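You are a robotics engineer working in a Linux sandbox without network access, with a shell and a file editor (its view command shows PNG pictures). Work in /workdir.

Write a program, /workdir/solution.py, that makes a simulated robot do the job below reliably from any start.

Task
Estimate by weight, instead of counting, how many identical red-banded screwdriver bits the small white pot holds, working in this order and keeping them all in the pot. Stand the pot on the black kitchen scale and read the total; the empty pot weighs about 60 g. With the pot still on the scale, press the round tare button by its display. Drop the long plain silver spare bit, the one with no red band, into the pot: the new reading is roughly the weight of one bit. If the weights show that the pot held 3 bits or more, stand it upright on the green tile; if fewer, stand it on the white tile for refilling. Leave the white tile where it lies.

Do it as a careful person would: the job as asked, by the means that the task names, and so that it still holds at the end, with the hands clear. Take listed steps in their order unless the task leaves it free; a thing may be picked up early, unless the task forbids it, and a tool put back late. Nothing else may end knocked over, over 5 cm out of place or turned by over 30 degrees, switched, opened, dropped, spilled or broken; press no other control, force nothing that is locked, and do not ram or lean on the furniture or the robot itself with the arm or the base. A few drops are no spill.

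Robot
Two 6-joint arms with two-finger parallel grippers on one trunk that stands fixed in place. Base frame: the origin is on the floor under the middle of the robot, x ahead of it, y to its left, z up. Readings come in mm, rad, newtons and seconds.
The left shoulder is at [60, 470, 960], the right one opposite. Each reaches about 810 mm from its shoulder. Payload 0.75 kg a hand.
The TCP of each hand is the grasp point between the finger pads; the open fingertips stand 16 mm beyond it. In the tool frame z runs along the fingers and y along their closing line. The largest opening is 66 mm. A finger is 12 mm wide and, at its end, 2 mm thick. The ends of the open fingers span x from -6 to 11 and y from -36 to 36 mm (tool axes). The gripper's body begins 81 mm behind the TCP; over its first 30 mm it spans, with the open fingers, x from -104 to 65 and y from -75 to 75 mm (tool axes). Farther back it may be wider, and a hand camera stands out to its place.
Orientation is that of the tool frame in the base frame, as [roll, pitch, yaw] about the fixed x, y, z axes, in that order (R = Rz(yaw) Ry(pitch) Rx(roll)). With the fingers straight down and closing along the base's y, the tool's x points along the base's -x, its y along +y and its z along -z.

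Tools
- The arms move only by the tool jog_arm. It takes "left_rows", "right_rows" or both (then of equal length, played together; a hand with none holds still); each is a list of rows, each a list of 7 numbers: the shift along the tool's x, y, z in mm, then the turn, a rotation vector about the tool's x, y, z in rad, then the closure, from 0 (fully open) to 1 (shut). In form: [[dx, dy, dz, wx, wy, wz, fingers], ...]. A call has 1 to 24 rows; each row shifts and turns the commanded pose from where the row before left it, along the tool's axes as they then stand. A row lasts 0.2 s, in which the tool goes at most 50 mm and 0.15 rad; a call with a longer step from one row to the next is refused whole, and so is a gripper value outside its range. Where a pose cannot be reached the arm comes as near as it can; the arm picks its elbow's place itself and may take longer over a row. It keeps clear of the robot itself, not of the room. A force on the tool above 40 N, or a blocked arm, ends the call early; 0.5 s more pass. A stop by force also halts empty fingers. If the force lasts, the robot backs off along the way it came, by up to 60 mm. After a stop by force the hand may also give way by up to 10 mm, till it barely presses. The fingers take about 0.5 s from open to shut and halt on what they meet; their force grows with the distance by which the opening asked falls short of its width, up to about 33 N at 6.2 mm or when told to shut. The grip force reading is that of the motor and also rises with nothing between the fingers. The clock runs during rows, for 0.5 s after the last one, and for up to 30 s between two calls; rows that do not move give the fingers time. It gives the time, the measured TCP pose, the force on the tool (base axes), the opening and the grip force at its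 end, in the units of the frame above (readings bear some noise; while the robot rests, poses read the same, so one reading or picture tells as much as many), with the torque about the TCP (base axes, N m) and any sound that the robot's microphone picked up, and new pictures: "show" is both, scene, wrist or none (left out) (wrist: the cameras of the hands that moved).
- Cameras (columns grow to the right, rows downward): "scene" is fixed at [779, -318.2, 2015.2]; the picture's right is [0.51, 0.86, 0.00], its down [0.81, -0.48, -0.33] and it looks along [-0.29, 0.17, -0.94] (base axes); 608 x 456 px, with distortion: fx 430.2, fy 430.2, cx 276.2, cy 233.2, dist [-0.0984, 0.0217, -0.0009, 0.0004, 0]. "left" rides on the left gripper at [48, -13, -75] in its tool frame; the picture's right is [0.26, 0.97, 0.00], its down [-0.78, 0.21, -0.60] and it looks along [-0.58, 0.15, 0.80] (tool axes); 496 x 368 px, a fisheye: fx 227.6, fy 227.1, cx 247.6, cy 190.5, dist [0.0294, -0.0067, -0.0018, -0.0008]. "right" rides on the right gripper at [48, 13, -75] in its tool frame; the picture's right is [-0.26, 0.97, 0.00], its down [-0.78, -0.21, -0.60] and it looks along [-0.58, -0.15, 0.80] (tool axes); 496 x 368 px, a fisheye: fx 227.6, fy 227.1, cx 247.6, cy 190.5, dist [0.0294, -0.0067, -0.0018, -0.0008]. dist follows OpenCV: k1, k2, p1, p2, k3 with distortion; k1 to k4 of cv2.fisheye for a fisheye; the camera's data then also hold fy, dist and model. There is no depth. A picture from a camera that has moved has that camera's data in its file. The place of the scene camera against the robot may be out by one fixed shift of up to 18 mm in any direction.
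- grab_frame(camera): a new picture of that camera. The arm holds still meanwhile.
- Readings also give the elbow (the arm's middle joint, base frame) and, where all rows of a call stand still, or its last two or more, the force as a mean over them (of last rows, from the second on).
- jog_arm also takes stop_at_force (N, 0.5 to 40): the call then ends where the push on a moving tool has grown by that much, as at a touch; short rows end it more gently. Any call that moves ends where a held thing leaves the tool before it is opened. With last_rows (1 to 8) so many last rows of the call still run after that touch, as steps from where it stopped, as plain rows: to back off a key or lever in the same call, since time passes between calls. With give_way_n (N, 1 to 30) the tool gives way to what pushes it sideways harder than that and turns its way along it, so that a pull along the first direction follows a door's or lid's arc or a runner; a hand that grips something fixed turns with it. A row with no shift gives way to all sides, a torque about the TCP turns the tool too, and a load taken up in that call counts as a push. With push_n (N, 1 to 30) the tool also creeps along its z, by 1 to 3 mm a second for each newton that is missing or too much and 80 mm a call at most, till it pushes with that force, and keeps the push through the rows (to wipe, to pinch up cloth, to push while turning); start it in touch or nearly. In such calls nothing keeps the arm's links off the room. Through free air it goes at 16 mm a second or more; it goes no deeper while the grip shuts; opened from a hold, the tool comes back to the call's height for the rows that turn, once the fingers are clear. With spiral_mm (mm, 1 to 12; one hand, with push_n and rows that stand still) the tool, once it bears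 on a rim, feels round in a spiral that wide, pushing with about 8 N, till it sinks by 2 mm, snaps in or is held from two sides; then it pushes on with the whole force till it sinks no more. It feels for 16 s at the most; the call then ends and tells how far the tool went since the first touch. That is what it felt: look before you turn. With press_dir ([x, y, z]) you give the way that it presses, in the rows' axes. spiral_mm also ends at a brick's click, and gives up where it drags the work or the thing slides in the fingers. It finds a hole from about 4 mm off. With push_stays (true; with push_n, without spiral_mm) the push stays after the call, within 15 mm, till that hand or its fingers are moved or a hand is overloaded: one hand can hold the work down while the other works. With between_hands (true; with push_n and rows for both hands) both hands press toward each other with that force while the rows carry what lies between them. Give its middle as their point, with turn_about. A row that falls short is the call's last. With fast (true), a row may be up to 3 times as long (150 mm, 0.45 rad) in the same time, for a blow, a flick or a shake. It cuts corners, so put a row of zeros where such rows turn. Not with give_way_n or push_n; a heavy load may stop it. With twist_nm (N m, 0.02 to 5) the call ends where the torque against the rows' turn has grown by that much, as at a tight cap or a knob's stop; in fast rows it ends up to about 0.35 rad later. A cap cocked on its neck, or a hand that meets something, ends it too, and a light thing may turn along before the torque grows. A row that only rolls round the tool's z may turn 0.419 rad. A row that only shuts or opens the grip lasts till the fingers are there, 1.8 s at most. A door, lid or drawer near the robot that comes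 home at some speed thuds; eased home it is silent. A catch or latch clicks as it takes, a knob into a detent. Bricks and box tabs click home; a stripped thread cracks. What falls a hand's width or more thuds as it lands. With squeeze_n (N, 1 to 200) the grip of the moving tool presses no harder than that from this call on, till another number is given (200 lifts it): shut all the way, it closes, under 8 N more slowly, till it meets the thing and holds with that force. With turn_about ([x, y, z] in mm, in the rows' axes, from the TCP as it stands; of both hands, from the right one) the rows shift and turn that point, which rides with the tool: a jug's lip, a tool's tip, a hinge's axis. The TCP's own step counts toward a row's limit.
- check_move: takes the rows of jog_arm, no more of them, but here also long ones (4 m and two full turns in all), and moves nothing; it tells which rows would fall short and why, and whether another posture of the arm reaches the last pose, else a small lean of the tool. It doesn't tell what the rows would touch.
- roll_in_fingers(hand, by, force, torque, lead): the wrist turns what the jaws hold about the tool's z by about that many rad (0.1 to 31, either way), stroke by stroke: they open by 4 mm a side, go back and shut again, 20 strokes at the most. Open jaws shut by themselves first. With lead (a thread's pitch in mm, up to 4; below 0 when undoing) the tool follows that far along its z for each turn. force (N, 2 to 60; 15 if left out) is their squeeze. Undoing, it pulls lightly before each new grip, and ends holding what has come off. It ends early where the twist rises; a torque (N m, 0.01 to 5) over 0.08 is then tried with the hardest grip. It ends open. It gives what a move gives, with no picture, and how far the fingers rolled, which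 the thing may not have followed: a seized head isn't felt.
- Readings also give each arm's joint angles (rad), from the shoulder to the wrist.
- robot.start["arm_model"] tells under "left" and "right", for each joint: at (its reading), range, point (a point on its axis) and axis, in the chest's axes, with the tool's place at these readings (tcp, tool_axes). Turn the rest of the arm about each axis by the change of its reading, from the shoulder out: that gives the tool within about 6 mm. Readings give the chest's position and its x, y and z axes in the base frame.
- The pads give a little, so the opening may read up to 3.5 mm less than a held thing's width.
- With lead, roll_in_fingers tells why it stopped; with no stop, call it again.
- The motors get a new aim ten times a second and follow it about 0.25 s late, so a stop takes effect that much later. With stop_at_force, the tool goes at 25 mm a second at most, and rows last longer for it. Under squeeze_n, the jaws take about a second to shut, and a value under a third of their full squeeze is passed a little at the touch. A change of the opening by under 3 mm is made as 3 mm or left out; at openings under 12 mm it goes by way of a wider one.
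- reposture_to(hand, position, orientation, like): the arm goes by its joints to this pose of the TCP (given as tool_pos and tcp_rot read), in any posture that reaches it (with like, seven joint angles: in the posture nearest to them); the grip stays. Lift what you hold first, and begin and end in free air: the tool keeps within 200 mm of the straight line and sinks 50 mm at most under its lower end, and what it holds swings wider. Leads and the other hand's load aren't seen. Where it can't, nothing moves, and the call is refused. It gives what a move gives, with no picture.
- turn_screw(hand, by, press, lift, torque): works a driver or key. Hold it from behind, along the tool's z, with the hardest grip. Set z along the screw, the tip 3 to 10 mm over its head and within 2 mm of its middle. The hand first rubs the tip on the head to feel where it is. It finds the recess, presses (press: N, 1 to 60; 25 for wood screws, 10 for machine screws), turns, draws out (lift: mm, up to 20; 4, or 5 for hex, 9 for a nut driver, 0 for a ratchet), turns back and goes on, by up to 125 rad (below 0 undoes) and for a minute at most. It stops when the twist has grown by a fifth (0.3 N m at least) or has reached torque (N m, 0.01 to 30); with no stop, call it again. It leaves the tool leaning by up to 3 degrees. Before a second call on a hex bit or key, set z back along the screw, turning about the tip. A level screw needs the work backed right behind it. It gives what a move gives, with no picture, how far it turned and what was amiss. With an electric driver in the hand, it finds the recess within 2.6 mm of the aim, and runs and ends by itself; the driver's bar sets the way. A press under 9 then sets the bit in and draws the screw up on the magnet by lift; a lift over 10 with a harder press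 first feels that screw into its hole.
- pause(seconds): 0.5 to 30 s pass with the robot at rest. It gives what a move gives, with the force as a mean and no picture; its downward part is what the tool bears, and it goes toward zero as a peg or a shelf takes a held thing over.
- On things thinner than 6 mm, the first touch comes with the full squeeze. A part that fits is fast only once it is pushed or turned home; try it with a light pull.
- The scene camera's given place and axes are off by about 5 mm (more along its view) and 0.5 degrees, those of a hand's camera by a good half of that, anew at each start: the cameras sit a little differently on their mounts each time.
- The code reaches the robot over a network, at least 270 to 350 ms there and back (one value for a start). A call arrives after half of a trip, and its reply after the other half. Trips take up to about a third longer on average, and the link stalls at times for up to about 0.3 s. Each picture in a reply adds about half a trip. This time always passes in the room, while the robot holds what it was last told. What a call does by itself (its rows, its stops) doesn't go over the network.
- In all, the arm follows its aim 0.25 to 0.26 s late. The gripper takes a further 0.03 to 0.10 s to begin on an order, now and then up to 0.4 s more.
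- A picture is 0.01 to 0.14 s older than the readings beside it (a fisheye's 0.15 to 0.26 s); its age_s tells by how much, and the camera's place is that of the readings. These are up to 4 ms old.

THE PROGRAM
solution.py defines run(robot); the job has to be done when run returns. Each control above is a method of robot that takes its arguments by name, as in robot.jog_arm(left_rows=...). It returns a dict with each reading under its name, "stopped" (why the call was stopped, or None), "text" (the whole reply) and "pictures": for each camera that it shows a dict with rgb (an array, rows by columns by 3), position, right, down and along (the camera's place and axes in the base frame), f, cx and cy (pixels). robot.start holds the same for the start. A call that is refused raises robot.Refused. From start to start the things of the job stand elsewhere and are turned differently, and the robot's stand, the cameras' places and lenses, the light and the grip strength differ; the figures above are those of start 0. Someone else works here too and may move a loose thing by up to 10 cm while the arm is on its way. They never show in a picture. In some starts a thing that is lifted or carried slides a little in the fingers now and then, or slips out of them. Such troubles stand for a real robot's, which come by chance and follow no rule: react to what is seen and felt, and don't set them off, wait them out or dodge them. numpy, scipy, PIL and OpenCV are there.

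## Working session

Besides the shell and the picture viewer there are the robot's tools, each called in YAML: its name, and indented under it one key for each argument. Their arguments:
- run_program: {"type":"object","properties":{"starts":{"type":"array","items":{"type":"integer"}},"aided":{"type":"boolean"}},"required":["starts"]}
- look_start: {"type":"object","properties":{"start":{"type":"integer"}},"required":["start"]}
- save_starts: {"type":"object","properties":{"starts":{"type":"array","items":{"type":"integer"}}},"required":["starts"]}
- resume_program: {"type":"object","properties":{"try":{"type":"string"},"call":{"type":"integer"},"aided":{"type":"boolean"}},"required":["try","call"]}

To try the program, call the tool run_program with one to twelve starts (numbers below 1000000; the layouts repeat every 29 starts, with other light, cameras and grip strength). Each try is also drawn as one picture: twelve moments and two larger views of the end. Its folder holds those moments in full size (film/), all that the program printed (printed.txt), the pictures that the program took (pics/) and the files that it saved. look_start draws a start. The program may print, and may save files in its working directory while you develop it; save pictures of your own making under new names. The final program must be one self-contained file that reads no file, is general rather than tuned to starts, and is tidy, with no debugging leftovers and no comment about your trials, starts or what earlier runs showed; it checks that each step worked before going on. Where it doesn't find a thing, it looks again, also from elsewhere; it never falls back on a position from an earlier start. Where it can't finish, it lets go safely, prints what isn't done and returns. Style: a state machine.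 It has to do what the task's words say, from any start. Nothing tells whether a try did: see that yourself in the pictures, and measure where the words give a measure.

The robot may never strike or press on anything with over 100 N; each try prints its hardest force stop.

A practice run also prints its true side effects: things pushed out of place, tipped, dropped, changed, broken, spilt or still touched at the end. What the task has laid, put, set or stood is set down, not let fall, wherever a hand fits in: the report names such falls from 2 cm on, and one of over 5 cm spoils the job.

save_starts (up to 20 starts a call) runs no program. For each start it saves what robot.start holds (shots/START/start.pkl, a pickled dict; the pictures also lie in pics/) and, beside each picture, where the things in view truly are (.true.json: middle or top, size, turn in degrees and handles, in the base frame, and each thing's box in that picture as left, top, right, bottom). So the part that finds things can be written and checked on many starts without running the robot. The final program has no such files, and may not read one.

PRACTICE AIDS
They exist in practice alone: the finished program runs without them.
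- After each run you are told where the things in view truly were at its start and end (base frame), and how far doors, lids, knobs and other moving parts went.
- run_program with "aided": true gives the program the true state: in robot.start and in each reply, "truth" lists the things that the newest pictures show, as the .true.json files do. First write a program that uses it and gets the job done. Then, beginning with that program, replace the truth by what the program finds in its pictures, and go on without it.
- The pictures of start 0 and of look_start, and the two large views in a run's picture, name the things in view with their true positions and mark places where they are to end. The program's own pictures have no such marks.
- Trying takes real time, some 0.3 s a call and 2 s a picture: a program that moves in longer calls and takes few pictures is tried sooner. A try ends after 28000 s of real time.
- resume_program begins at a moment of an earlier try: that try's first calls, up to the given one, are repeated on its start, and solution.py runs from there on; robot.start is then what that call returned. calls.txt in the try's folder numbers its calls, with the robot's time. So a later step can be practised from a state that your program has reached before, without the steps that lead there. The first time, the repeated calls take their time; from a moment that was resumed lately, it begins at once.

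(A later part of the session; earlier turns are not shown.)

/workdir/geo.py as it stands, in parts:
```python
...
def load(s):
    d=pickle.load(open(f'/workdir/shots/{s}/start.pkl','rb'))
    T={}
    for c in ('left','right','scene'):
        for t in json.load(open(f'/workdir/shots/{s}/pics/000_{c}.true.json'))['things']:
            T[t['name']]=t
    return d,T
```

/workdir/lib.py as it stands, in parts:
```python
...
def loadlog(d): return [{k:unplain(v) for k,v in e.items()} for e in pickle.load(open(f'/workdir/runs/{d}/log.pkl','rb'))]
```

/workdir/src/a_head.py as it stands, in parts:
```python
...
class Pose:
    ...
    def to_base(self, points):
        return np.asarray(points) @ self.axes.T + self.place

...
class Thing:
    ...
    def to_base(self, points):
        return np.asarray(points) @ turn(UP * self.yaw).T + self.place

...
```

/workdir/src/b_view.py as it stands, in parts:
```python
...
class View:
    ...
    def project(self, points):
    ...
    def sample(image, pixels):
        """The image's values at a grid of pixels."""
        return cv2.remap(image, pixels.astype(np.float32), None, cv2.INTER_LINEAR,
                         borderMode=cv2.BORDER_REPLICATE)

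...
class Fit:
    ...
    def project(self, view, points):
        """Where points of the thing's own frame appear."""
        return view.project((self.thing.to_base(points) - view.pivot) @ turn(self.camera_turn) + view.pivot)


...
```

```bash
cd /workdir && cat dev/spy.py dev/wrap.py lib.py t_bit.py t_scene.py mont.py; cat runs/007_start1/printed.txt | cut -c1-220 | head -150
```

```text
import pickle
np.set_printoptions(precision=1,suppress=True,linewidth=200)
N={'pot':'glue pot','scale':'kitchen scale','green tile':'green subway tile','white tile':'white subway tile','bit':'long driver bit'}
LOG=[]; TR={}
class Spy:
    def __init__(s,r): s.r=r; s.start=r.start; s.Refused=r.Refused; s.note(r.start)
    def note(s,r):
        for t in r.get('truth',[]): TR[t['name']]=t
        s.last=r; return r
    def __getattr__(s,n): return lambda **k: s.note(getattr(s.r,n)(**k))
def true(k):
    if N[k] not in TR: return None
    t=TR[N[k]]; return Thing(k,np.r_[t['centre'][:2],t['foot_top_z'][0]],(t['yaw']-(180 if k=='scale' else 0))*DEG)
def plain(x):
    if isinstance(x,View): return ('View',dict(lens=x.lens,eye=x.eye,axes=x.axes,pivot=x.pivot,hidden=x.hidden>0))
    if isinstance(x,(Thing,Pose,Fit)): return (type(x).__name__,{k:plain(v) for k,v in vars(x).items()})
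    return x
def keep(**k): LOG.append({a:plain(b) for a,b in k.items()})
_run=run
def run(robot):
    robot=Spy(robot); MV=[]
    of=Arm.follow
    def follow(s,path):
        t0=robot.last.get('clock'); r=of(s,path); qc=s.inverse(s.aim,s.joints)
        MV.append(dict(h=s.name,q=s.joints,des=path[-1],qc=qc,fall=s.falling.copy(),run=r,extra=s.extra_lag.copy(),F=robot.last[s.name+'_contact_force'],caller=sys._getframe(1).f_code.co_name))
        g=s.forward(path[-1])[0].place
        print('      ',s.name[0],sys._getframe(1).f_code.co_name,g,'err',s.read.place-g,'el %.2f'%s.joints[2],'tilt %.0f'%(np.arccos(-s.pose.axes[2,2])/DEG),'F %.0f'%np.linalg.norm(robot.last[s.name+'_contact_force']),'w',s.width)
        return r
    Arm.follow=follow
    op=Arm.play
    def play(s,c):
        r=op(s,c)
        if r: print('STOP',s.name,r,'el %.2f'%s.joints[2],'w',s.width,robot.last[s.name+'_contact_force'])
        snd=[l for l in robot.last['text'].split('\n') if 'sound' in l or 'hear' in l or 'short' in l]
        if snd: print('NOTE',snd)
        return r
    Arm.play=play
    oft=Job.fit_thing
    def ft(s,view,kind,spread):
        f=oft(s,view,kind,spread); g=s.things[kind]; t=true(kind); c=sys._getframe(1); name=c.f_code.co_name
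        if name=='refit': name=c.f_back.f_code.co_name
        keep(view=view,guess=g,fit=f,true=t,kind=kind,spread=spread,tag=name,tilt=TR.get(N[kind],{}).get('tilt'))
        print('  FIT',name,kind,'sup %.2f %.2f'%(f.support,f.in_sight),'step',f.thing.place-g.place,'cam',f.camera_turn/DEG,*(('true',f.thing.place-t.place,'tilt',TR[N[kind]].get('tilt')) if t else ()))
        return f
    Job.fit_thing=ft
    ord_=read_display
    def rd(view,fit):
        ink,px=display_ink(view,fit)
        if ink is not None: print('  OCR %.2f %.2f %d'%max(match_number(ink,c,b*px) for c in(1,2,3) for b in(.5,.9,1.3)))
        else: print('  OCR hidden')
        return ord_(view,fit)
    globals()['read_display']=rd
    osi=Job.search_in
    def si(s,view,kind):
        osi(s,view,kind); t=true(kind); print('  SEARCH',kind,s.things[kind].place if kind in s.things else None,t.place if t else '')
        if kind in('bit','pot'): keep(view=view,kind=kind,tag='search',true=t)
    Job.search_in=si
    try: _run(robot)
    finally: pickle.dump(LOG,open('log.pkl','wb')); pickle.dump(MV,open('mv.pkl','wb')); print('END')
import glob
exec(''.join(open(f).read() for f in sorted(glob.glob('/workdir/src/[a-z]_*.py'))))
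np.set_printoptions(precision=1,suppress=True,linewidth=200)
import pickle
def unplain(x):
    if isinstance(x,tuple) and len(x)==2 and isinstance(x[0],str) and isinstance(x[1],dict):
        if x[0]=='View':
            d=x[1]; v=View(d['lens']); v.eye,v.axes,v.pivot,v.hidden=d['eye'],d['axes'],d['pivot'],d['hidden'].astype(np.float32); return v
        return globals()[x[0]](**{k:unplain(v) for k,v in x[1].items()})
    return x
def loadlog(d): return [{k:unplain(v) for k,v in e.items()} for e in pickle.load(open(f'/workdir/runs/{d}/log.pkl','rb'))]
from lib import *
from geo import load
from PIL import Image,ImageDraw
ims=[]
for s in range(40):
    S,T=load(s); v=View(S['pictures']['scene']); T={**load(s%29)[1],**T}
    c=np.r_[T['long driver bit']['centre'][:2],860.] if 'long driver bit' in T else np.zeros(3)
    C=bit_candidates(v)[:3]
    for sc,t in C+[(0,Thing('bit',c,T.get('long driver bit',{}).get('yaw',0)*DEG))]:
        f=fit_outline(v,t,(3,1,4*DEG,0),400)
        a,b=np.meshgrid(np.arange(-45,45,1.),np.arange(-30,30,1.))
        im=Image.fromarray(v.sample(v.rgb,v.project(f.thing.to_base(np.stack([a,b,0*a+3],-1)))).astype(np.uint8))
        ImageDraw.Draw(im).text((1,0),'%d %.2f %.2f'%(s,sc,f.support),fill=(0,255,0) if level_distance(t.place,c)<35 else (0,0,255)); ImageDraw.Draw(im).text((1,48),'%d %d'%tuple(t.place[:2]),fill=0); ims.append(np.array(im))
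Image.fromarray(np.vstack([np.hstack(ims[i:i+16]) for i in range(0,len(ims),16)])).save('/tmp/a.png')
from lib import *
import sys,time
from geo import load
N={'pot':'glue pot','scale':'kitchen scale','green tile':'green subway tile','white tile':'white subway tile','bit':'long driver bit'}
for s in range(int(sys.argv[1]),int(sys.argv[2])):
    S,T=load(s); v=View(S['pictures']['scene']); t0=time.time(); T={**load(s%29)[1],**T}
    if 'kitchen scale' not in T: T['kitchen scale']=dict(centre=np.array(T['kitchen scale pan']['top'])+[0,18,0])
    th={}; o=[]; off=0
    for k in CANDIDATES:
        t=search(v,k,th,[])
        if t is None: o.append(k+' NONE'); continue
        th[k]=t
        if k=='pot': v.hide(pot_solid(t))
        d=(t.place-T[N[k]]['centre'])[:2]
        if k=='scale': off=d; o.append('scale %s z%.0f yaw %.1f'%(d,t.place[2]-860,(t.yaw/DEG+180)%360-180))
        else: o.append('%s %.0f%s'%(k[:3],np.linalg.norm(d-off),' BAD' if np.linalg.norm(d-off)>20 else ''))
    print(s,' | '.join(o),'%.1fs'%(time.time()-t0))
import sys
from PIL import Image, ImageDraw
def mont(files,out,cols=3,scale=1):
    ims=[Image.open(f).convert('RGB') for f in files]
    w=max(i.width for i in ims);h=max(i.height for i in ims)
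    w=int(w*scale);h=int(h*scale)
    rows=(len(ims)+cols-1)//cols
    M=Image.new('RGB',(w*cols,h*rows))
    for k,(im,f) in enumerate(zip(ims,files)):
        im=im.resize((int(im.width*scale),int(im.height*scale)),Image.BICUBIC)
        ImageDraw.Draw(im).text((4,4),f.split('/')[-1],fill=(255,255,0))
        M.paste(im,((k%cols)*w,(k//cols)*h))
    M.save(out)
if __name__=='__main__':
    mont(sys.argv[4:],sys.argv[1],int(sys.argv[2]),float(sys.argv[3]))
  SEARCH scale [621.6 -45.2 860. ] [620. -36. 860.]
  SEARCH green tile [638.9 141.4 860.3] [638. 149. 860.]
  SEARCH white tile [ 633.1 -473.4  860.4] [ 630. -460.  860.]
  SEARCH pot [ 612.5 -252.5  860.2] [ 607. -244.  860.]
  SEARCH bit [ 550.1 -357.   860. ] [ 547. -345.  859.]
       r move [ 563.1  -80.5 1009.1] err [-0.  -0.1  0.1] el 0.92 tilt 34 F 22 w 66.0
  FIT take_over scale sup 1.00 0.96 step [-0.9 12.1 -3.1] cam [ 0.1 -0.4  2.3] true [ 0.7  2.9 -3.1] tilt 0
       r move [ 542.3 -238.3  977.8] err [-1.2  3.6  1.7] el 1.66 tilt 38 F 7 w 66.0
  FIT grip_pot pot sup 0.99 1.00 step [-7.1 -1.7 -1.8] cam [-0.1  1.1  0. ] true [-2.5  1.9 -1.6] tilt 0
       r move [ 557.  -227.   942.5] err [-1.2 -0.4 -1.9] el 1.64 tilt 37 F 14 w 42.0
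  FIT grip_pot pot sup 0.92 0.89 step [1.2 0.3 0.4] cam [-0.1  1.  -0. ] true [-1.3  2.2 -1.3] tilt 0
       r move [ 583.2 -211.8  904.7] err [-2.1 -0.1 -1.8] el 1.54 tilt 37 F 16 w 42.0
  FIT grip_pot pot sup 0.96 0.78 step [ 0.8 -0.5  0.9] cam [-0.3  0.8 -0. ] true [-0.6  1.6 -0.3] tilt 0
       r move [ 581.6 -211.4  937.6] err [-2.   0.  -2.5] el 1.49 tilt 36 F 10 w 5.3
  FIT bring_pot pot sup 0.88 0.58 step [-3.4  1.2  0.8] cam [-0.9  1.1  2. ] true [0.6 1.8 0.1] tilt 0
       r move [562.9  -9.6 937. ] err [ 0.1 -0.4 -3.4] el 0.72 tilt 35 F 31 w 4.9
  FIT bring_pot pot sup 0.89 0.58 step [ 0.2  0.4 -0.4] cam [-2.3  0.9 -0.3] true [-1.1  0.6  1.2] tilt 1
  FIT carry_pot scale sup 0.94 0.26 step [-0.9 -1.2  0.3] cam [ 0.  -0.1  0.1] true [-0.2  1.7 -2.8] tilt 0
       r move [561.9 -11.1 927.6] err [ 0.1 -1.4 -0.9] el 0.67 tilt 32 F 32 w 4.9
       r lower_to_touch [561.9 -11.1 919.6] err [0.9 0.2 1.5] el 0.68 tilt 33 F 14 w 4.9
       r lower_to_touch [561.9 -11.1 915.6] err [2.  1.7 5.2] el 0.69 tilt 33 F 27 w 4.9
       r move [545.2 -28.  962.4] err [-1.3 -0.4 -0.2] el 0.89 tilt 34 F 28 w 41.9
       r move [526.3 -46.4 999.5] err [-0.6  0.9  0.2] el 0.99 tilt 34 F 25 w 65.9
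  FIT carry_pot pot sup 0.96 1.00 step [-2.2 -0.6 -1.6] cam [-0.5  1.1  0.1] true [-2.6  0.6 -2.2] tilt 0
  FIT carry_pot scale sup 1.00 0.70 step [ 0.5  1.2 -0.8] cam [ 0.3 -0.1 -0.1] true [ 0.3  3.  -3.6] tilt 0
       r move [525.7 -45.5 999.7] err [-0.3 -0.4  0.3] el 0.99 tilt 34 F 22 w 65.9
       r move [ 300.1 -540.3 1120.1] err [-1.   0.  -0.8] el 1.73 tilt 0 F 12 w 65.9
       l move [554.8  34.6 997. ] err [0.4 0.7 1.6] el 0.95 tilt 40 F 19 w 66.0
  FIT take_over scale sup 0.95 0.91 step [-1.2 -5.   4.4] cam [0.4 1.6 0.8] true [-0.8 -2.1  0.8] tilt 0
       l move [594.2  72.7 939. ] err [-1.   0.4 -0. ] el 1.01 tilt 37 F 25 w 66.0
  FIT read_scale scale sup 0.93 0.79 step [0.8 0.9 1.2] cam [-0.1 -0.6 -0.1] true [-0.  -1.2  2. ] tilt 0
  OCR 0.95 3.09 126
       l move [583.  63. 947.] err [0.6 0.6 0.1] el 0.90 tilt 37 F 28 w 66.0
  FIT read_scale scale sup 0.98 0.66 step [-1.1 -1.  -0.2] cam [ 0.5 -1.1  0.1] true [-2.  -3.1  0.6] tilt 0
  OCR 0.92 1.21 126
       l move [600.2  86.2 947. ] err [-0.3 -1.  -0.6] el 0.90 tilt 37 F 27 w 66.0
  FIT read_scale scale sup 0.97 0.76 step [3.9 1.3 1.1] cam [-0.8 -0.2 -0.3] true [ 3.1 -0.8  2. ] tilt 0
  OCR 0.95 2.86 126
The pot with its bits weighs 126 g.
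       l move [536.6  71.  948.9] err [ 1.2  0.6 -1. ] el 1.15 tilt 31 F 23 w 66.0
  FIT press_button scale sup 0.85 0.58 step [0.4 0.4 0.6] cam [-0.1 -0.6 -0.1] true [-0.4 -1.6  1.5] tilt 0
       l move [560.4  51.4 920.1] err [-0.1 -0.9 -0. ] el 0.97 tilt 31 F 28 w 0.0
       l move [560.4  51.4 907.1] err [-0.9 -2.2  0.8] el 1.00 tilt 31 F 6 w 0.0
       l reach [560.4  51.4 907.1] err [-1.  -0.3 -3.1] el 1.01 tilt 31 F 11 w 0.0
NOTE ['heard: click']
       l lower_to_touch [560.4  51.4 899.1] err [-0.2 -0.6  1.3] el 1.02 tilt 31 F 10 w 0.0
       l lower_to_touch [560.4  51.4 895.1] err [ 0.4 -1.1  4.5] el 1.02 tilt 32 F 13 w 0.0
       l move [536.7  71.2 949.6] err [-0.3 -1.2 -2.2] el 1.15 tilt 31 F 29 w 0.0
       l move [593.2  68.3 944.1] err [0.2 0.1 0.4] el 0.96 tilt 37 F 27 w 66.0
  FIT read_scale scale sup 0.96 0.77 step [0.6 0.2 0.8] cam [-0.1 -0.6 -0. ] true [ 0.2 -1.4  2.2] tilt 0
  OCR 0.98 3.85 0
       l move [582.   58.6 952.1] err [-0.7 -2.  -0.2] el 0.85 tilt 37 F 28 w 66.0
  FIT read_scale scale sup 0.97 0.69 step [-1.3 -1.4 -0.9] cam [ 0.5 -1.   0.2] true [-1.8 -3.   0.6] tilt 0
  OCR 0.98 4.31 0
       l move [553.8  64.1 990. ] err [-0.3 -1.5 -0.8] el 0.96 tilt 37 F 30 w 66.0
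       l move [ 300.1  539.7 1120.1] err [ 0.  -1.5 -1.1] el 1.74 tilt 0 F 14 w 66.0
       r move [ 552.3 -342.9  961. ] err [ 2.2 -0.6 -1.3] el 1.08 tilt 0 F 6 w 65.9
  FIT grip_bit bit sup 0.53 1.00 step [-1.8  1.3 -0.1] cam [-0. -0.  0.] true [0.3 1.4 0.9] tilt 1
Setback while trying to drop the spare bit into the pot: the bit is not where it was expected.
       r move [ 554.5 -343.5  990. ] err [1.5 0.7 3.5] el 0.96 tilt 0 F 8 w 65.9
       r move [ 300.1 -540.3 1120.1] err [-0.4  0.2 -0.8] el 1.72 tilt 0 F 13 w 65.9
  SEARCH scale [620.7 -33.  859.9] [620. -36. 860.]
  SEARCH green tile [638.  153.5 860.3] [638. 149. 860.]
  SEARCH white tile [ 635.3 -461.8  860.4] [ 630. -460.  860.]
  SEARCH pot [597.1 -26.7 878.1] [594. -32. 878.]
  SEARCH bit [539.3  16.5 878.1] [ 547. -345.  859.]
       l move [517.3  57.9 967.6] err [0.  1.9 0.2] el 1.06 tilt 29 F 24 w 66.0
  FIT grip_bit bit sup 0.42 1.00 step [ 0.7 -0.   0. ] cam [-0.   0.   0.1] true [ -7.  361.5  19.1] tilt 1
Setback while trying to drop the spare bit into the pot: the bit is not where it was expected.
       l move [511.6  71.  990. ] err [0.9 1.4 1.4] el 1.07 tilt 29 F 25 w 66.0
       l move [ 300.1  539.7 1120.1] err [-0.1  0.3 -0.1] el 1.74 tilt 0 F 16 w 66.0
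  SEARCH scale [620.7 -33.1 860.1] [620. -36. 860.]
  SEARCH green tile [638.1 153.5 860.3] [638. 149. 860.]
  SEARCH white tile [ 635.3 -461.9  860.4] [ 630. -460.  860.]
  SEARCH pot [597.2 -26.7 878.1] [594. -32. 878.]
  SEARCH bit [ 549.2 -344.7  860. ] [ 547. -345.  859.]
       r move [ 552.4 -342.7  961. ] err [ 0.3  1.3 -0.3] el 1.08 tilt 0 F 7 w 65.9
  FIT grip_bit bit sup 0.53 1.00 step [-0.5 -1.6  0.2] cam [ 0.  0. -0.] true [ 1.7 -1.3  1.2] tilt 1
Setback while trying to drop the spare bit into the pot: the bit is not where it was expected.
       r move [ 552.8 -341.4  990. ] err [1.7 1.1 2. ] el 0.98 tilt 0 F 8 w 65.9
       r move [ 300.1 -540.3 1120.1] err [-0.8  0.7 -1.6] el 1.73 tilt 0 F 13 w 65.9
  SEARCH scale [620.7 -33.  859.9] [620. -36. 860.]
  SEARCH green tile [638.  153.5 860.3] [638. 149. 860.]
  SEARCH white tile [ 635.3 -461.9  860.4] [ 630. -460.  860.]
  SEARCH pot [597.2 -26.7 878.1] [594. -32. 878.]
  SEARCH bit [539.5  15.6 878. ] [ 547. -345.  859.]
       l move [517.5  56.9 967.6] err [ 0.3 -1.1  0.6] el 1.04 tilt 30 F 25 w 66.0
  FIT grip_bit bit sup 0.42 1.00 step [0.7 0.  0. ] cam [-0.   0.   0.1] true [ -6.8 360.6  19. ] tilt 1
Setback while trying to drop the spare bit into the pot: the bit is not where it was expected.
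       l move [512.3  66.9 990. ] err [ 2.   1.8 -0.5] el 1.07 tilt 30 F 28 w 66.0
       l move [ 300.1  539.7 1120.1] err [-1.4  1.4 -1.8] el 1.74 tilt 0 F 14 w 66.0
  SEARCH scale [620.7 -33.1 860. ] [620. -36. 860.]
  SEARCH green tile [638.  153.5 860.3] [638. 149. 860.]
  SEARCH white tile [ 635.3 -461.9  860.4] [ 630. -460.  860.]
  SEARCH pot [597.1 -26.7 878.1] [594. -32. 878.]
  SEARCH bit None [ 547. -345.  859.]
       r move [ 542.4 -341.8 1049.2] err [-0.1 -0.6  1.8] el 1.09 tilt 10 F 21 w 65.9
  SEARCH bit None [ 547. -345.  859.]
       r move [ 559.3 -524.6 1049.2] err [ 0.7 -1.1  1.2] el 1.06 tilt 10 F 6 w 65.9
  SEARCH bit None [ 547. -345.  859.]
       r move [ 590.6 -228.7 1037.3] err [0.5 1.4 1.4] el 0.92 tilt 26 F 23 w 65.9
  SEARCH bit [498.7 -99.3 860.1] [ 547. -345.  859.]
       r move [ 497.2 -113.   960.2] err [-0.5 -0.9 -2.9] el 0.87 tilt 10 F 7 w 65.9
  FIT grip_bit bit sup 0.50 1.00 step [-35.5   2.1   0.1] cam [-0.  -0.1 -0. ] true [-83.8 247.8   1.2] tilt 1
Setback while trying to drop the spare bit into the pot: the bit is not where it was expected.
       r move [ 496.  -119.4  990. ] err [1.6 1.7 1.2] el 0.76 tilt 10 F 8 w 65.9
       r move [ 300.1 -540.3 1120.1] err [ 1.9  1.2 -0.3] el 1.72 tilt 0 F 13 w 65.9
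  SEARCH scale [620.8 -33.1 860. ] [620. -36. 860.]
  SEARCH green tile [638.1 153.5 860.3] [638. 149. 860.]
  SEARCH white tile [ 635.3 -461.9  860.4] [ 630. -460.  860.]
  SEARCH pot [597.2 -26.7 878.1] [594. -32. 878.]
  SEARCH bit None [ 547. -345.  859.]
       r move [ 538.8 -329.2 1049.2] err [ 0.9 -0.  -1.9] el 1.06 tilt 10 F 23 w 65.9
  SEARCH bit [ 629.9 -124.5  875.8] [ 547. -345.  859.]
       r move [ 585.7 -140.   965.4] err [ 0.  -1.1 -0.4] el 0.98 tilt 29 F 22 w 65.9
  FIT grip_bit bit sup 0.69 1.00 step [-3.1  0.4 -0.2] cam [-0. -0. -0.] true [ 79.8 220.9  16.6] tilt 1
       r move [ 601.6 -134.   930.4] err [ 0.6 -2.1 -0.2] el 0.94 tilt 29 F 22 w 21.6
       r reach [ 601.6 -134.   930.4] err [1.2 2.  0.7] el 0.94 tilt 30 F 20 w 21.6
  FIT grip_bit bit sup 0.57 1.00 step [-0.7 -0.2 -0.1] cam [ 0. -0.  0.] true [ 79.1 220.7  16.5] tilt 1
Setback while trying to drop the spare bit into the pot: the bit is not where it was expected.
       r move [ 570.5 -143.2  990. ] err [2.  0.9 2.4] el 1.04 tilt 31 F 24 w 21.6
       r move [ 300.1 -540.3 1120.1] err [-0.4 -1.9  0.3] el 1.72 tilt 0 F 13 w 66.0
  SEARCH scale [620.7 -33.1 860. ] [620. -36. 860.]
  SEARCH green tile [638.  153.5 860.3] [638. 149. 860.]
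  SEARCH white tile [ 635.4 -461.8  860.4] [ 630. -460.  860.]
  SEARCH pot [597.  -26.7 878.1] [594. -32. 878.]
  SEARCH bit None [ 547. -345.  859.]
       r move [ 539.6 -335.7 1049.2] err [ 0.1 -0.1  0.7] el 1.10 tilt 10 F 20 w 66.0
  SEARCH bit [490.  -49.6 859.4] [ 547. -345.  859.]
       r move [486.7 -73.5 957.5] err [ 1.  -0.2  1.6] el 0.86 tilt 16 F 8 w 66.0
  FIT grip_bit bit sup 0.60 1.00 step [-9.6  0.1  0.3] cam [ 0.  -0.  -0.1] true [-66.6 295.6   0.7] tilt 1
       r move [475.  -56.2 920.2] err [ 0.4 -0.4  0.7] el 0.89 tilt 11 F 7 w 21.8
  FIT grip_bit bit sup 0.45 1.00 step [ 4.8 -0.   0.6] cam [ 0.   0.1 -0. ] true [-61.9 295.6   1.3] tilt 1
Setback while trying to drop the spare bit into the pot: the bit is not where it was expected.
       r move [469.2 -68.8 990. ] err [ 0.9 -0.4  0.6] el 0.78 tilt 11 F 8 w 21.8
       r move [ 300.1 -540.3 1120.1] err [-1.5 -1.2 -1. ] el 1.73 tilt 0 F 8 w 66.0
Not done: drop the spare bit into the pot; read the weight of one bit; stand the pot on its tile.
END
```

```bash
cd /workdir && cat > t_bit2.py <<'EOF'
from lib import *
from PIL import Image,ImageDraw
import sys
ims=[]
for d in sys.argv[1:]:
  for i,e in enumerate(loadlog(d)):
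    if e['kind']!='bit' or e['true'] is None: continue
    v=e['view']; t=e['true']
    p=v.project(t.to_base([[0,0,3.]]))[0]
    H,W=v.light.shape
    if not(10<p[0]<W-10 and 10<p[1]<H-10): continue
    if v.lens['model']!='fisheye' and i>8: continue
    if v.hidden[int(p[1]),int(p[0])]: continue
    a,b=np.meshgrid(np.arange(-45,45,.5),np.arange(-25,25,.5))
    im=Image.fromarray(v.sample(v.rgb,v.project(t.to_base(np.stack([a,b,0*a+3],-1)))).astype(np.uint8))
    ImageDraw.Draw(im).text((1,0),'%s %d %s d%.0f'%(d[-6:],i,e['tag'][:6],np.linalg.norm(v.eye-t.place)),fill=(0,255,0)); ims.append(np.array(im))
while len(ims)%6: ims.append(ims[0]*0)
print(len(ims))
Image.fromarray(np.vstack([np.hstack(ims[i:i+6]) for i in range(0,len(ims),6)])).save('/tmp/a.png')
EOF
python t_bit2.py 007_start0 007_start1 007_start2 007_start4; ls runs/007_start1/pics | head -60
```

```text
42
000_left.json
000_left.png
000_right.json
000_right.png
000_scene.json
000_scene.png
003_scene.json
003_scene.png
006_right.json
006_right.png
008_right.json
008_right.png
011_right.json
011_right.png
013_right.json
013_right.png
017_right.json
017_right.png
019_right.json
019_right.png
020_right.json
020_right.png
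031_right.json
031_right.png
032_right.json
032_right.png
038_left.json
038_left.png
040_left.json
040_left.png
043_left.json
043_left.png
045_left.json
045_left.png
048_left.json
048_left.png
060_left.json
060_left.png
062_left.json
062_left.png
068_right.json
068_right.png
072_scene.json
072_scene.png
075_left.json
075_left.png
079_scene.json
079_scene.png
082_right.json
082_right.png
085_scene.json
085_scene.png
088_left.json
088_left.png
091_scene.json
091_scene.png
094_right.json
094_right.png
096_right.json
096_right.png
```

View /tmp/a.png

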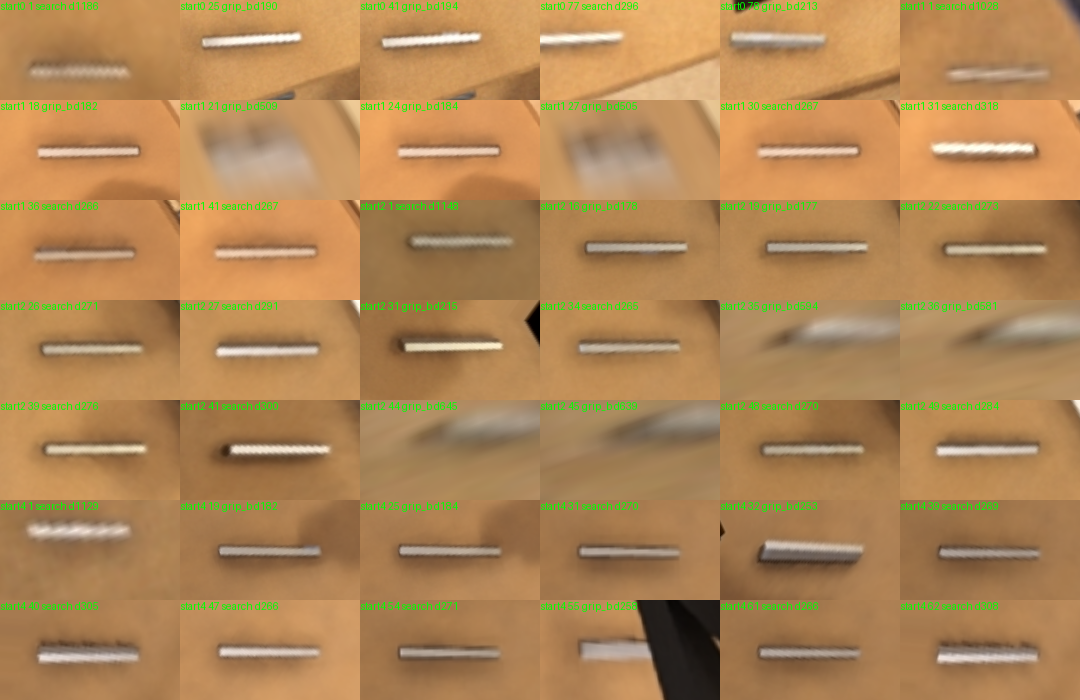

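```bash
cd /workdir && python - <<'EOF'
from geo import load
for s in range(29):
    S,T=load(s); b=T.get('long driver bit'); p=T.get('glue pot')
    print(s, b and (b['centre'],b['yaw'],b['size']), p and p['centre'], T.get('kitchen scale',{}).get('centre'), T['white subway tile']['centre'] if 'white subway tile' in T else None)
EOF
python mont.py /tmp/a.png 3 1 runs/007_start1/pics/068_right.png runs/007_start1/pics/096_right.png $(ls runs/007_start1/pics/*_right.png | tail -7) ; grep -n "SEARCH\|Setback\|FIT grip_bit" runs/007_start0/printed.txt | cut -c1-170 | grep -v "tile\|scale" | head -70
```

```text
0 ([532.0, -221.0, 863.0], 104.0, [50.0, 7.0, 6.0]) [608.0, -70.0, 885.0] [620.0, 133.0, 869.0] [624.0, -375.0, 864.0]
1 ([547.0, -345.0, 863.0], -147.0, [50.0, 7.0, 6.0]) [607.0, -244.0, 885.0] [620.0, -36.0, 869.0] [630.0, -460.0, 864.0]
2 ([558.0, -380.0, 863.0], -61.0, [50.0, 7.0, 6.0]) [656.0, -337.0, 885.0] [620.0, -132.0, 869.0] [597.0, -466.0, 864.0]
3 ([643.0, -292.0, 863.0], 156.0, [50.0, 7.0, 6.0]) [702.0, -208.0, 885.0] [620.0, -23.0, 869.0] [574.0, -504.0, 864.0]
4 ([562.0, -340.0, 863.0], -17.0, [50.0, 7.0, 6.0]) [680.0, -285.0, 885.0] [620.0, -60.0, 869.0] [670.0, -580.0, 864.0]
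5 ([557.0, -318.0, 863.0], 133.0, [50.0, 7.0, 6.0]) [634.0, -276.0, 885.0] [620.0, -97.0, 869.0] [646.0, -465.0, 864.0]
6 ([534.0, -274.0, 863.0], -76.0, [50.0, 7.0, 6.0]) [692.0, -239.0, 885.0] [620.0, -65.0, 869.0] [601.0, -433.0, 864.0]
7 ([536.0, -185.0, 863.0], -143.0, [50.0, 7.0, 6.0]) [567.0, -33.0, 885.0] [620.0, 132.0, 869.0] [686.0, -412.0, 864.0]
8 ([512.0, -308.0, 863.0], 121.0, [50.0, 7.0, 6.0]) [568.0, -218.0, 885.0] [620.0, -42.0, 869.0] [578.0, -403.0, 864.0]
9 ([522.0, -278.0, 863.0], 26.0, [50.0, 7.0, 6.0]) [681.0, -244.0, 885.0] [620.0, -80.0, 869.0] [621.0, -547.0, 864.0]
10 ([560.0, -368.0, 863.0], -4.0, [50.0, 7.0, 6.0]) [680.0, -300.0, 885.0] None [569.0, -503.0, 864.0]
11 ([521.0, -347.0, 863.0], 24.0, [50.0, 7.0, 6.0]) [633.0, -319.0, 885.0] [620.0, -119.0, 869.0] [597.0, -476.0, 864.0]
12 ([523.0, -393.0, 863.0], -161.0, [50.0, 7.0, 6.0]) [689.0, -262.0, 885.0] [620.0, -75.0, 869.0] [656.0, -419.0, 864.0]
13 ([525.0, -304.0, 863.0], 80.0, [50.0, 7.0, 6.0]) [662.0, -247.0, 885.0] [620.0, -66.0, 869.0] [564.0, -497.0, 864.0]
14 ([521.0, -313.0, 863.0], 160.0, [50.0, 7.0, 6.0]) [600.0, -240.0, 885.0] [620.0, -70.0, 869.0] [698.0, -397.0, 864.0]
15 ([509.0, -289.0, 863.0], 83.0, [50.0, 7.0, 6.0]) [621.0, -247.0, 885.0] [620.0, -79.0, 869.0] [619.0, -398.0, 864.0]
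16 ([521.0, -410.0, 863.0], -81.0, [50.0, 7.0, 6.0]) [610.0, -269.0, 885.0] [620.0, -60.0, 869.0] [678.0, -424.0, 864.0]
17 ([523.0, -419.0, 863.0], 137.0, [50.0, 7.0, 6.0]) [656.0, -268.0, 885.0] [620.0, -67.0, 869.0] [602.0, -608.0, 864.0]
18 ([507.0, -321.0, 863.0], -78.0, [50.0, 7.0, 6.0]) [695.0, -235.0, 885.0] [620.0, -49.0, 869.0] [657.0, -491.0, 864.0]
19 ([556.0, -362.0, 863.0], 151.0, [50.0, 7.0, 6.0]) [580.0, -207.0, 885.0] [620.0, -30.0, 869.0] [607.0, -559.0, 864.0]
20 ([536.0, -330.0, 863.0], 69.0, [50.0, 7.0, 6.0]) [635.0, -289.0, 885.0] [620.0, -62.0, 869.0] [627.0, -443.0, 864.0]
21 ([575.0, -331.0, 863.0], -115.0, [50.0, 7.0, 6.0]) [605.0, -217.0, 885.0] [620.0, -29.0, 869.0] [614.0, -469.0, 864.0]
22 ([516.0, -395.0, 863.0], -102.0, [50.0, 7.0, 6.0]) [617.0, -355.0, 885.0] None [654.0, -510.0, 864.0]
23 ([568.0, -426.0, 863.0], 23.0, [50.0, 7.0, 6.0]) [653.0, -329.0, 885.0] None [723.0, -604.0, 864.0]
24 ([538.0, -460.0, 863.0], -123.0, [50.0, 7.0, 6.0]) [619.0, -381.0, 885.0] [620.0, -186.0, 869.0] [670.0, -530.0, 864.0]
25 ([540.0, -340.0, 863.0], -78.0, [50.0, 7.0, 6.0]) [658.0, -293.0, 885.0] [620.0, -56.0, 869.0] [611.0, -599.0, 864.0]
26 ([593.0, -293.0, 863.0], -134.0, [50.0, 7.0, 6.0]) [725.0, -239.0, 885.0] [620.0, -63.0, 869.0] [562.0, -403.0, 864.0]
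27 ([521.0, -320.0, 863.0], -24.0, [50.0, 7.0, 6.0]) [646.0, -300.0, 885.0] [620.0, -128.0, 869.0] [596.0, -530.0, 864.0]
28 ([574.0, -315.0, 863.0], -86.0, [50.0, 7.0, 6.0]) [694.0, -270.0, 885.0] [620.0, -56.0, 869.0] [613.0, -421.0, 864.0]
4:  SEARCH pot [598.2 -78.2 860.2] [608. -70. 860.]
5:  SEARCH bit [ 523.  -229.3  860.1] [ 532. -221.  859.]
75:  FIT grip_bit bit sup 0.53 1.00 step [ 12.6 -10.9  -0.4] cam [0.1 0.1 0. ] true [ 5.8 -7.9  0.6] tilt 1
76:Setback while trying to drop the spare bit into the pot: the bit is not where it was expected.
82:  SEARCH pot None [591.  94. 878.]
83:  SEARCH bit [ 525.1 -218.   860. ] [ 532. -221.  859.]
85:  SEARCH pot None [591.  94. 878.]
87:  SEARCH pot None [591.  94. 878.]
89:  SEARCH pot [593.9  17.5 876.4] [591.  94. 878.]
100:  SEARCH pot None [591.  94. 878.]
101:  SEARCH bit [ 525.2 -218.1  860. ] [ 532. -221.  859.]
103:  SEARCH pot None [591.  94. 878.]
105:  SEARCH pot None [591.  94. 878.]
107:  SEARCH pot None [591.  94. 878.]
111:  SEARCH pot [590.5 107.5 877.1] [591.  94. 878.]
131:  FIT grip_bit bit sup 0.48 1.00 step [ 13.9 -10.6  -0.3] cam [ 0.1  0.1 -0. ] true [ 7.1 -7.7  0.7] tilt 1
132:Setback while trying to drop the spare bit into the pot: the bit is not where it was expected.
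138:  SEARCH pot None [591.  94. 878.]
139:  SEARCH bit [584.4  89.6 877.8] [ 532. -221.  859.]
141:  SEARCH pot None [591.  94. 878.]
143:  SEARCH pot None [591.  94. 878.]
145:  SEARCH pot None [591.  94. 878.]
149:  SEARCH pot [ 741.9 -613.8  860.5] [591.  94. 878.]
160:  SEARCH pot None [591.  94. 878.]
161:  SEARCH bit None [ 532. -221.  859.]
163:  SEARCH pot None [591.  94. 878.]
165:  SEARCH pot None [591.  94. 878.]
167:  SEARCH pot None [591.  94. 878.]
171:  SEARCH pot [ 738.4 -617.9  861.4] [591.  94. 878.]
182:  SEARCH pot None [591.  94. 878.]
183:  SEARCH bit [584.5  89.6 877.8] [ 532. -221.  859.]
185:  SEARCH pot None [591.  94. 878.]
187:  SEARCH pot None [591.  94. 878.]
189:  SEARCH pot None [591.  94. 878.]
193:  SEARCH pot [594.3 102.  877.1] [591.  94. 878.]
209:Setback while trying to drop the spare bit into the pot: there is no way to take the bit.
215:  SEARCH pot None [591.  94. 878.]
216:  SEARCH bit [584.5  89.5 877.8] [ 532. -221.  859.]
218:  SEARCH pot None [591.  94. 878.]
220:  SEARCH pot None [591.  94. 878.]
222:  SEARCH pot None [591.  94. 878.]
226:  SEARCH pot [594.6 102.1 877. ] [591.  94. 878.]
227:Setback while trying to drop the spare bit into the pot: there is no way to take the bit.
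233:  SEARCH pot None [591.  94. 878.]
234:  SEARCH bit None [ 532. -221.  859.]
236:  SEARCH pot None [591.  94. 878.]
238:  SEARCH pot None [591.  94. 878.]
240:  SEARCH pot None [591.  94. 878.]
244:  SEARCH pot [590.5 107.6 877.3] [591.  94. 878.]
248:  SEARCH bit [ 482.3 -275.1  860. ] [ 532. -221.  859.]
250:  FIT grip_bit bit sup 0.87 1.00 step [ 9.  -5.3  0.8] cam [ 0.  0. -0.] true [-40.7 -59.3   1.8] tilt 1
252:  FIT grip_bit bit sup 0.49 1.00 step [ 2.3 -2.6 -0.1] cam [ 0.  0. -0.] true [-38.4 -62.    1.8] tilt 1
253:Setback while trying to drop the spare bit into the pot: the bit is not where it was expected.
259:  SEARCH pot None [591.  94. 878.]
260:  SEARCH bit [584.5  89.5 877.8] [ 532. -221.  859.]
262:  SEARCH pot None [591.  94. 878.]
264:  SEARCH pot None [591.  94. 878.]
266:  SEARCH pot None [591.  94. 878.]
270:  SEARCH pot [ 793.5 -630.6  860.3] [591.  94. 878.]
281:  SEARCH pot None [591.  94. 878.]
282:  SEARCH bit [584.6  89.5 877.8] [ 532. -221.  859.]
284:  SEARCH pot None [591.  94. 878.]
286:  SEARCH pot None [591.  94. 878.]
288:  SEARCH pot None [591.  94. 878.]
292:  SEARCH pot [590.6 107.5 877.1] [591.  94. 878.]
308:Setback while trying to drop the spare bit into the pot: there is no way to take the bit.
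314:  SEARCH pot None [591.  94. 878.]
315:  SEARCH bit [584.4  89.  878. ] [ 532. -221.  859.]
317:  SEARCH pot None [591.  94. 878.]
319:  SEARCH pot None [591.  94. 878.]
```

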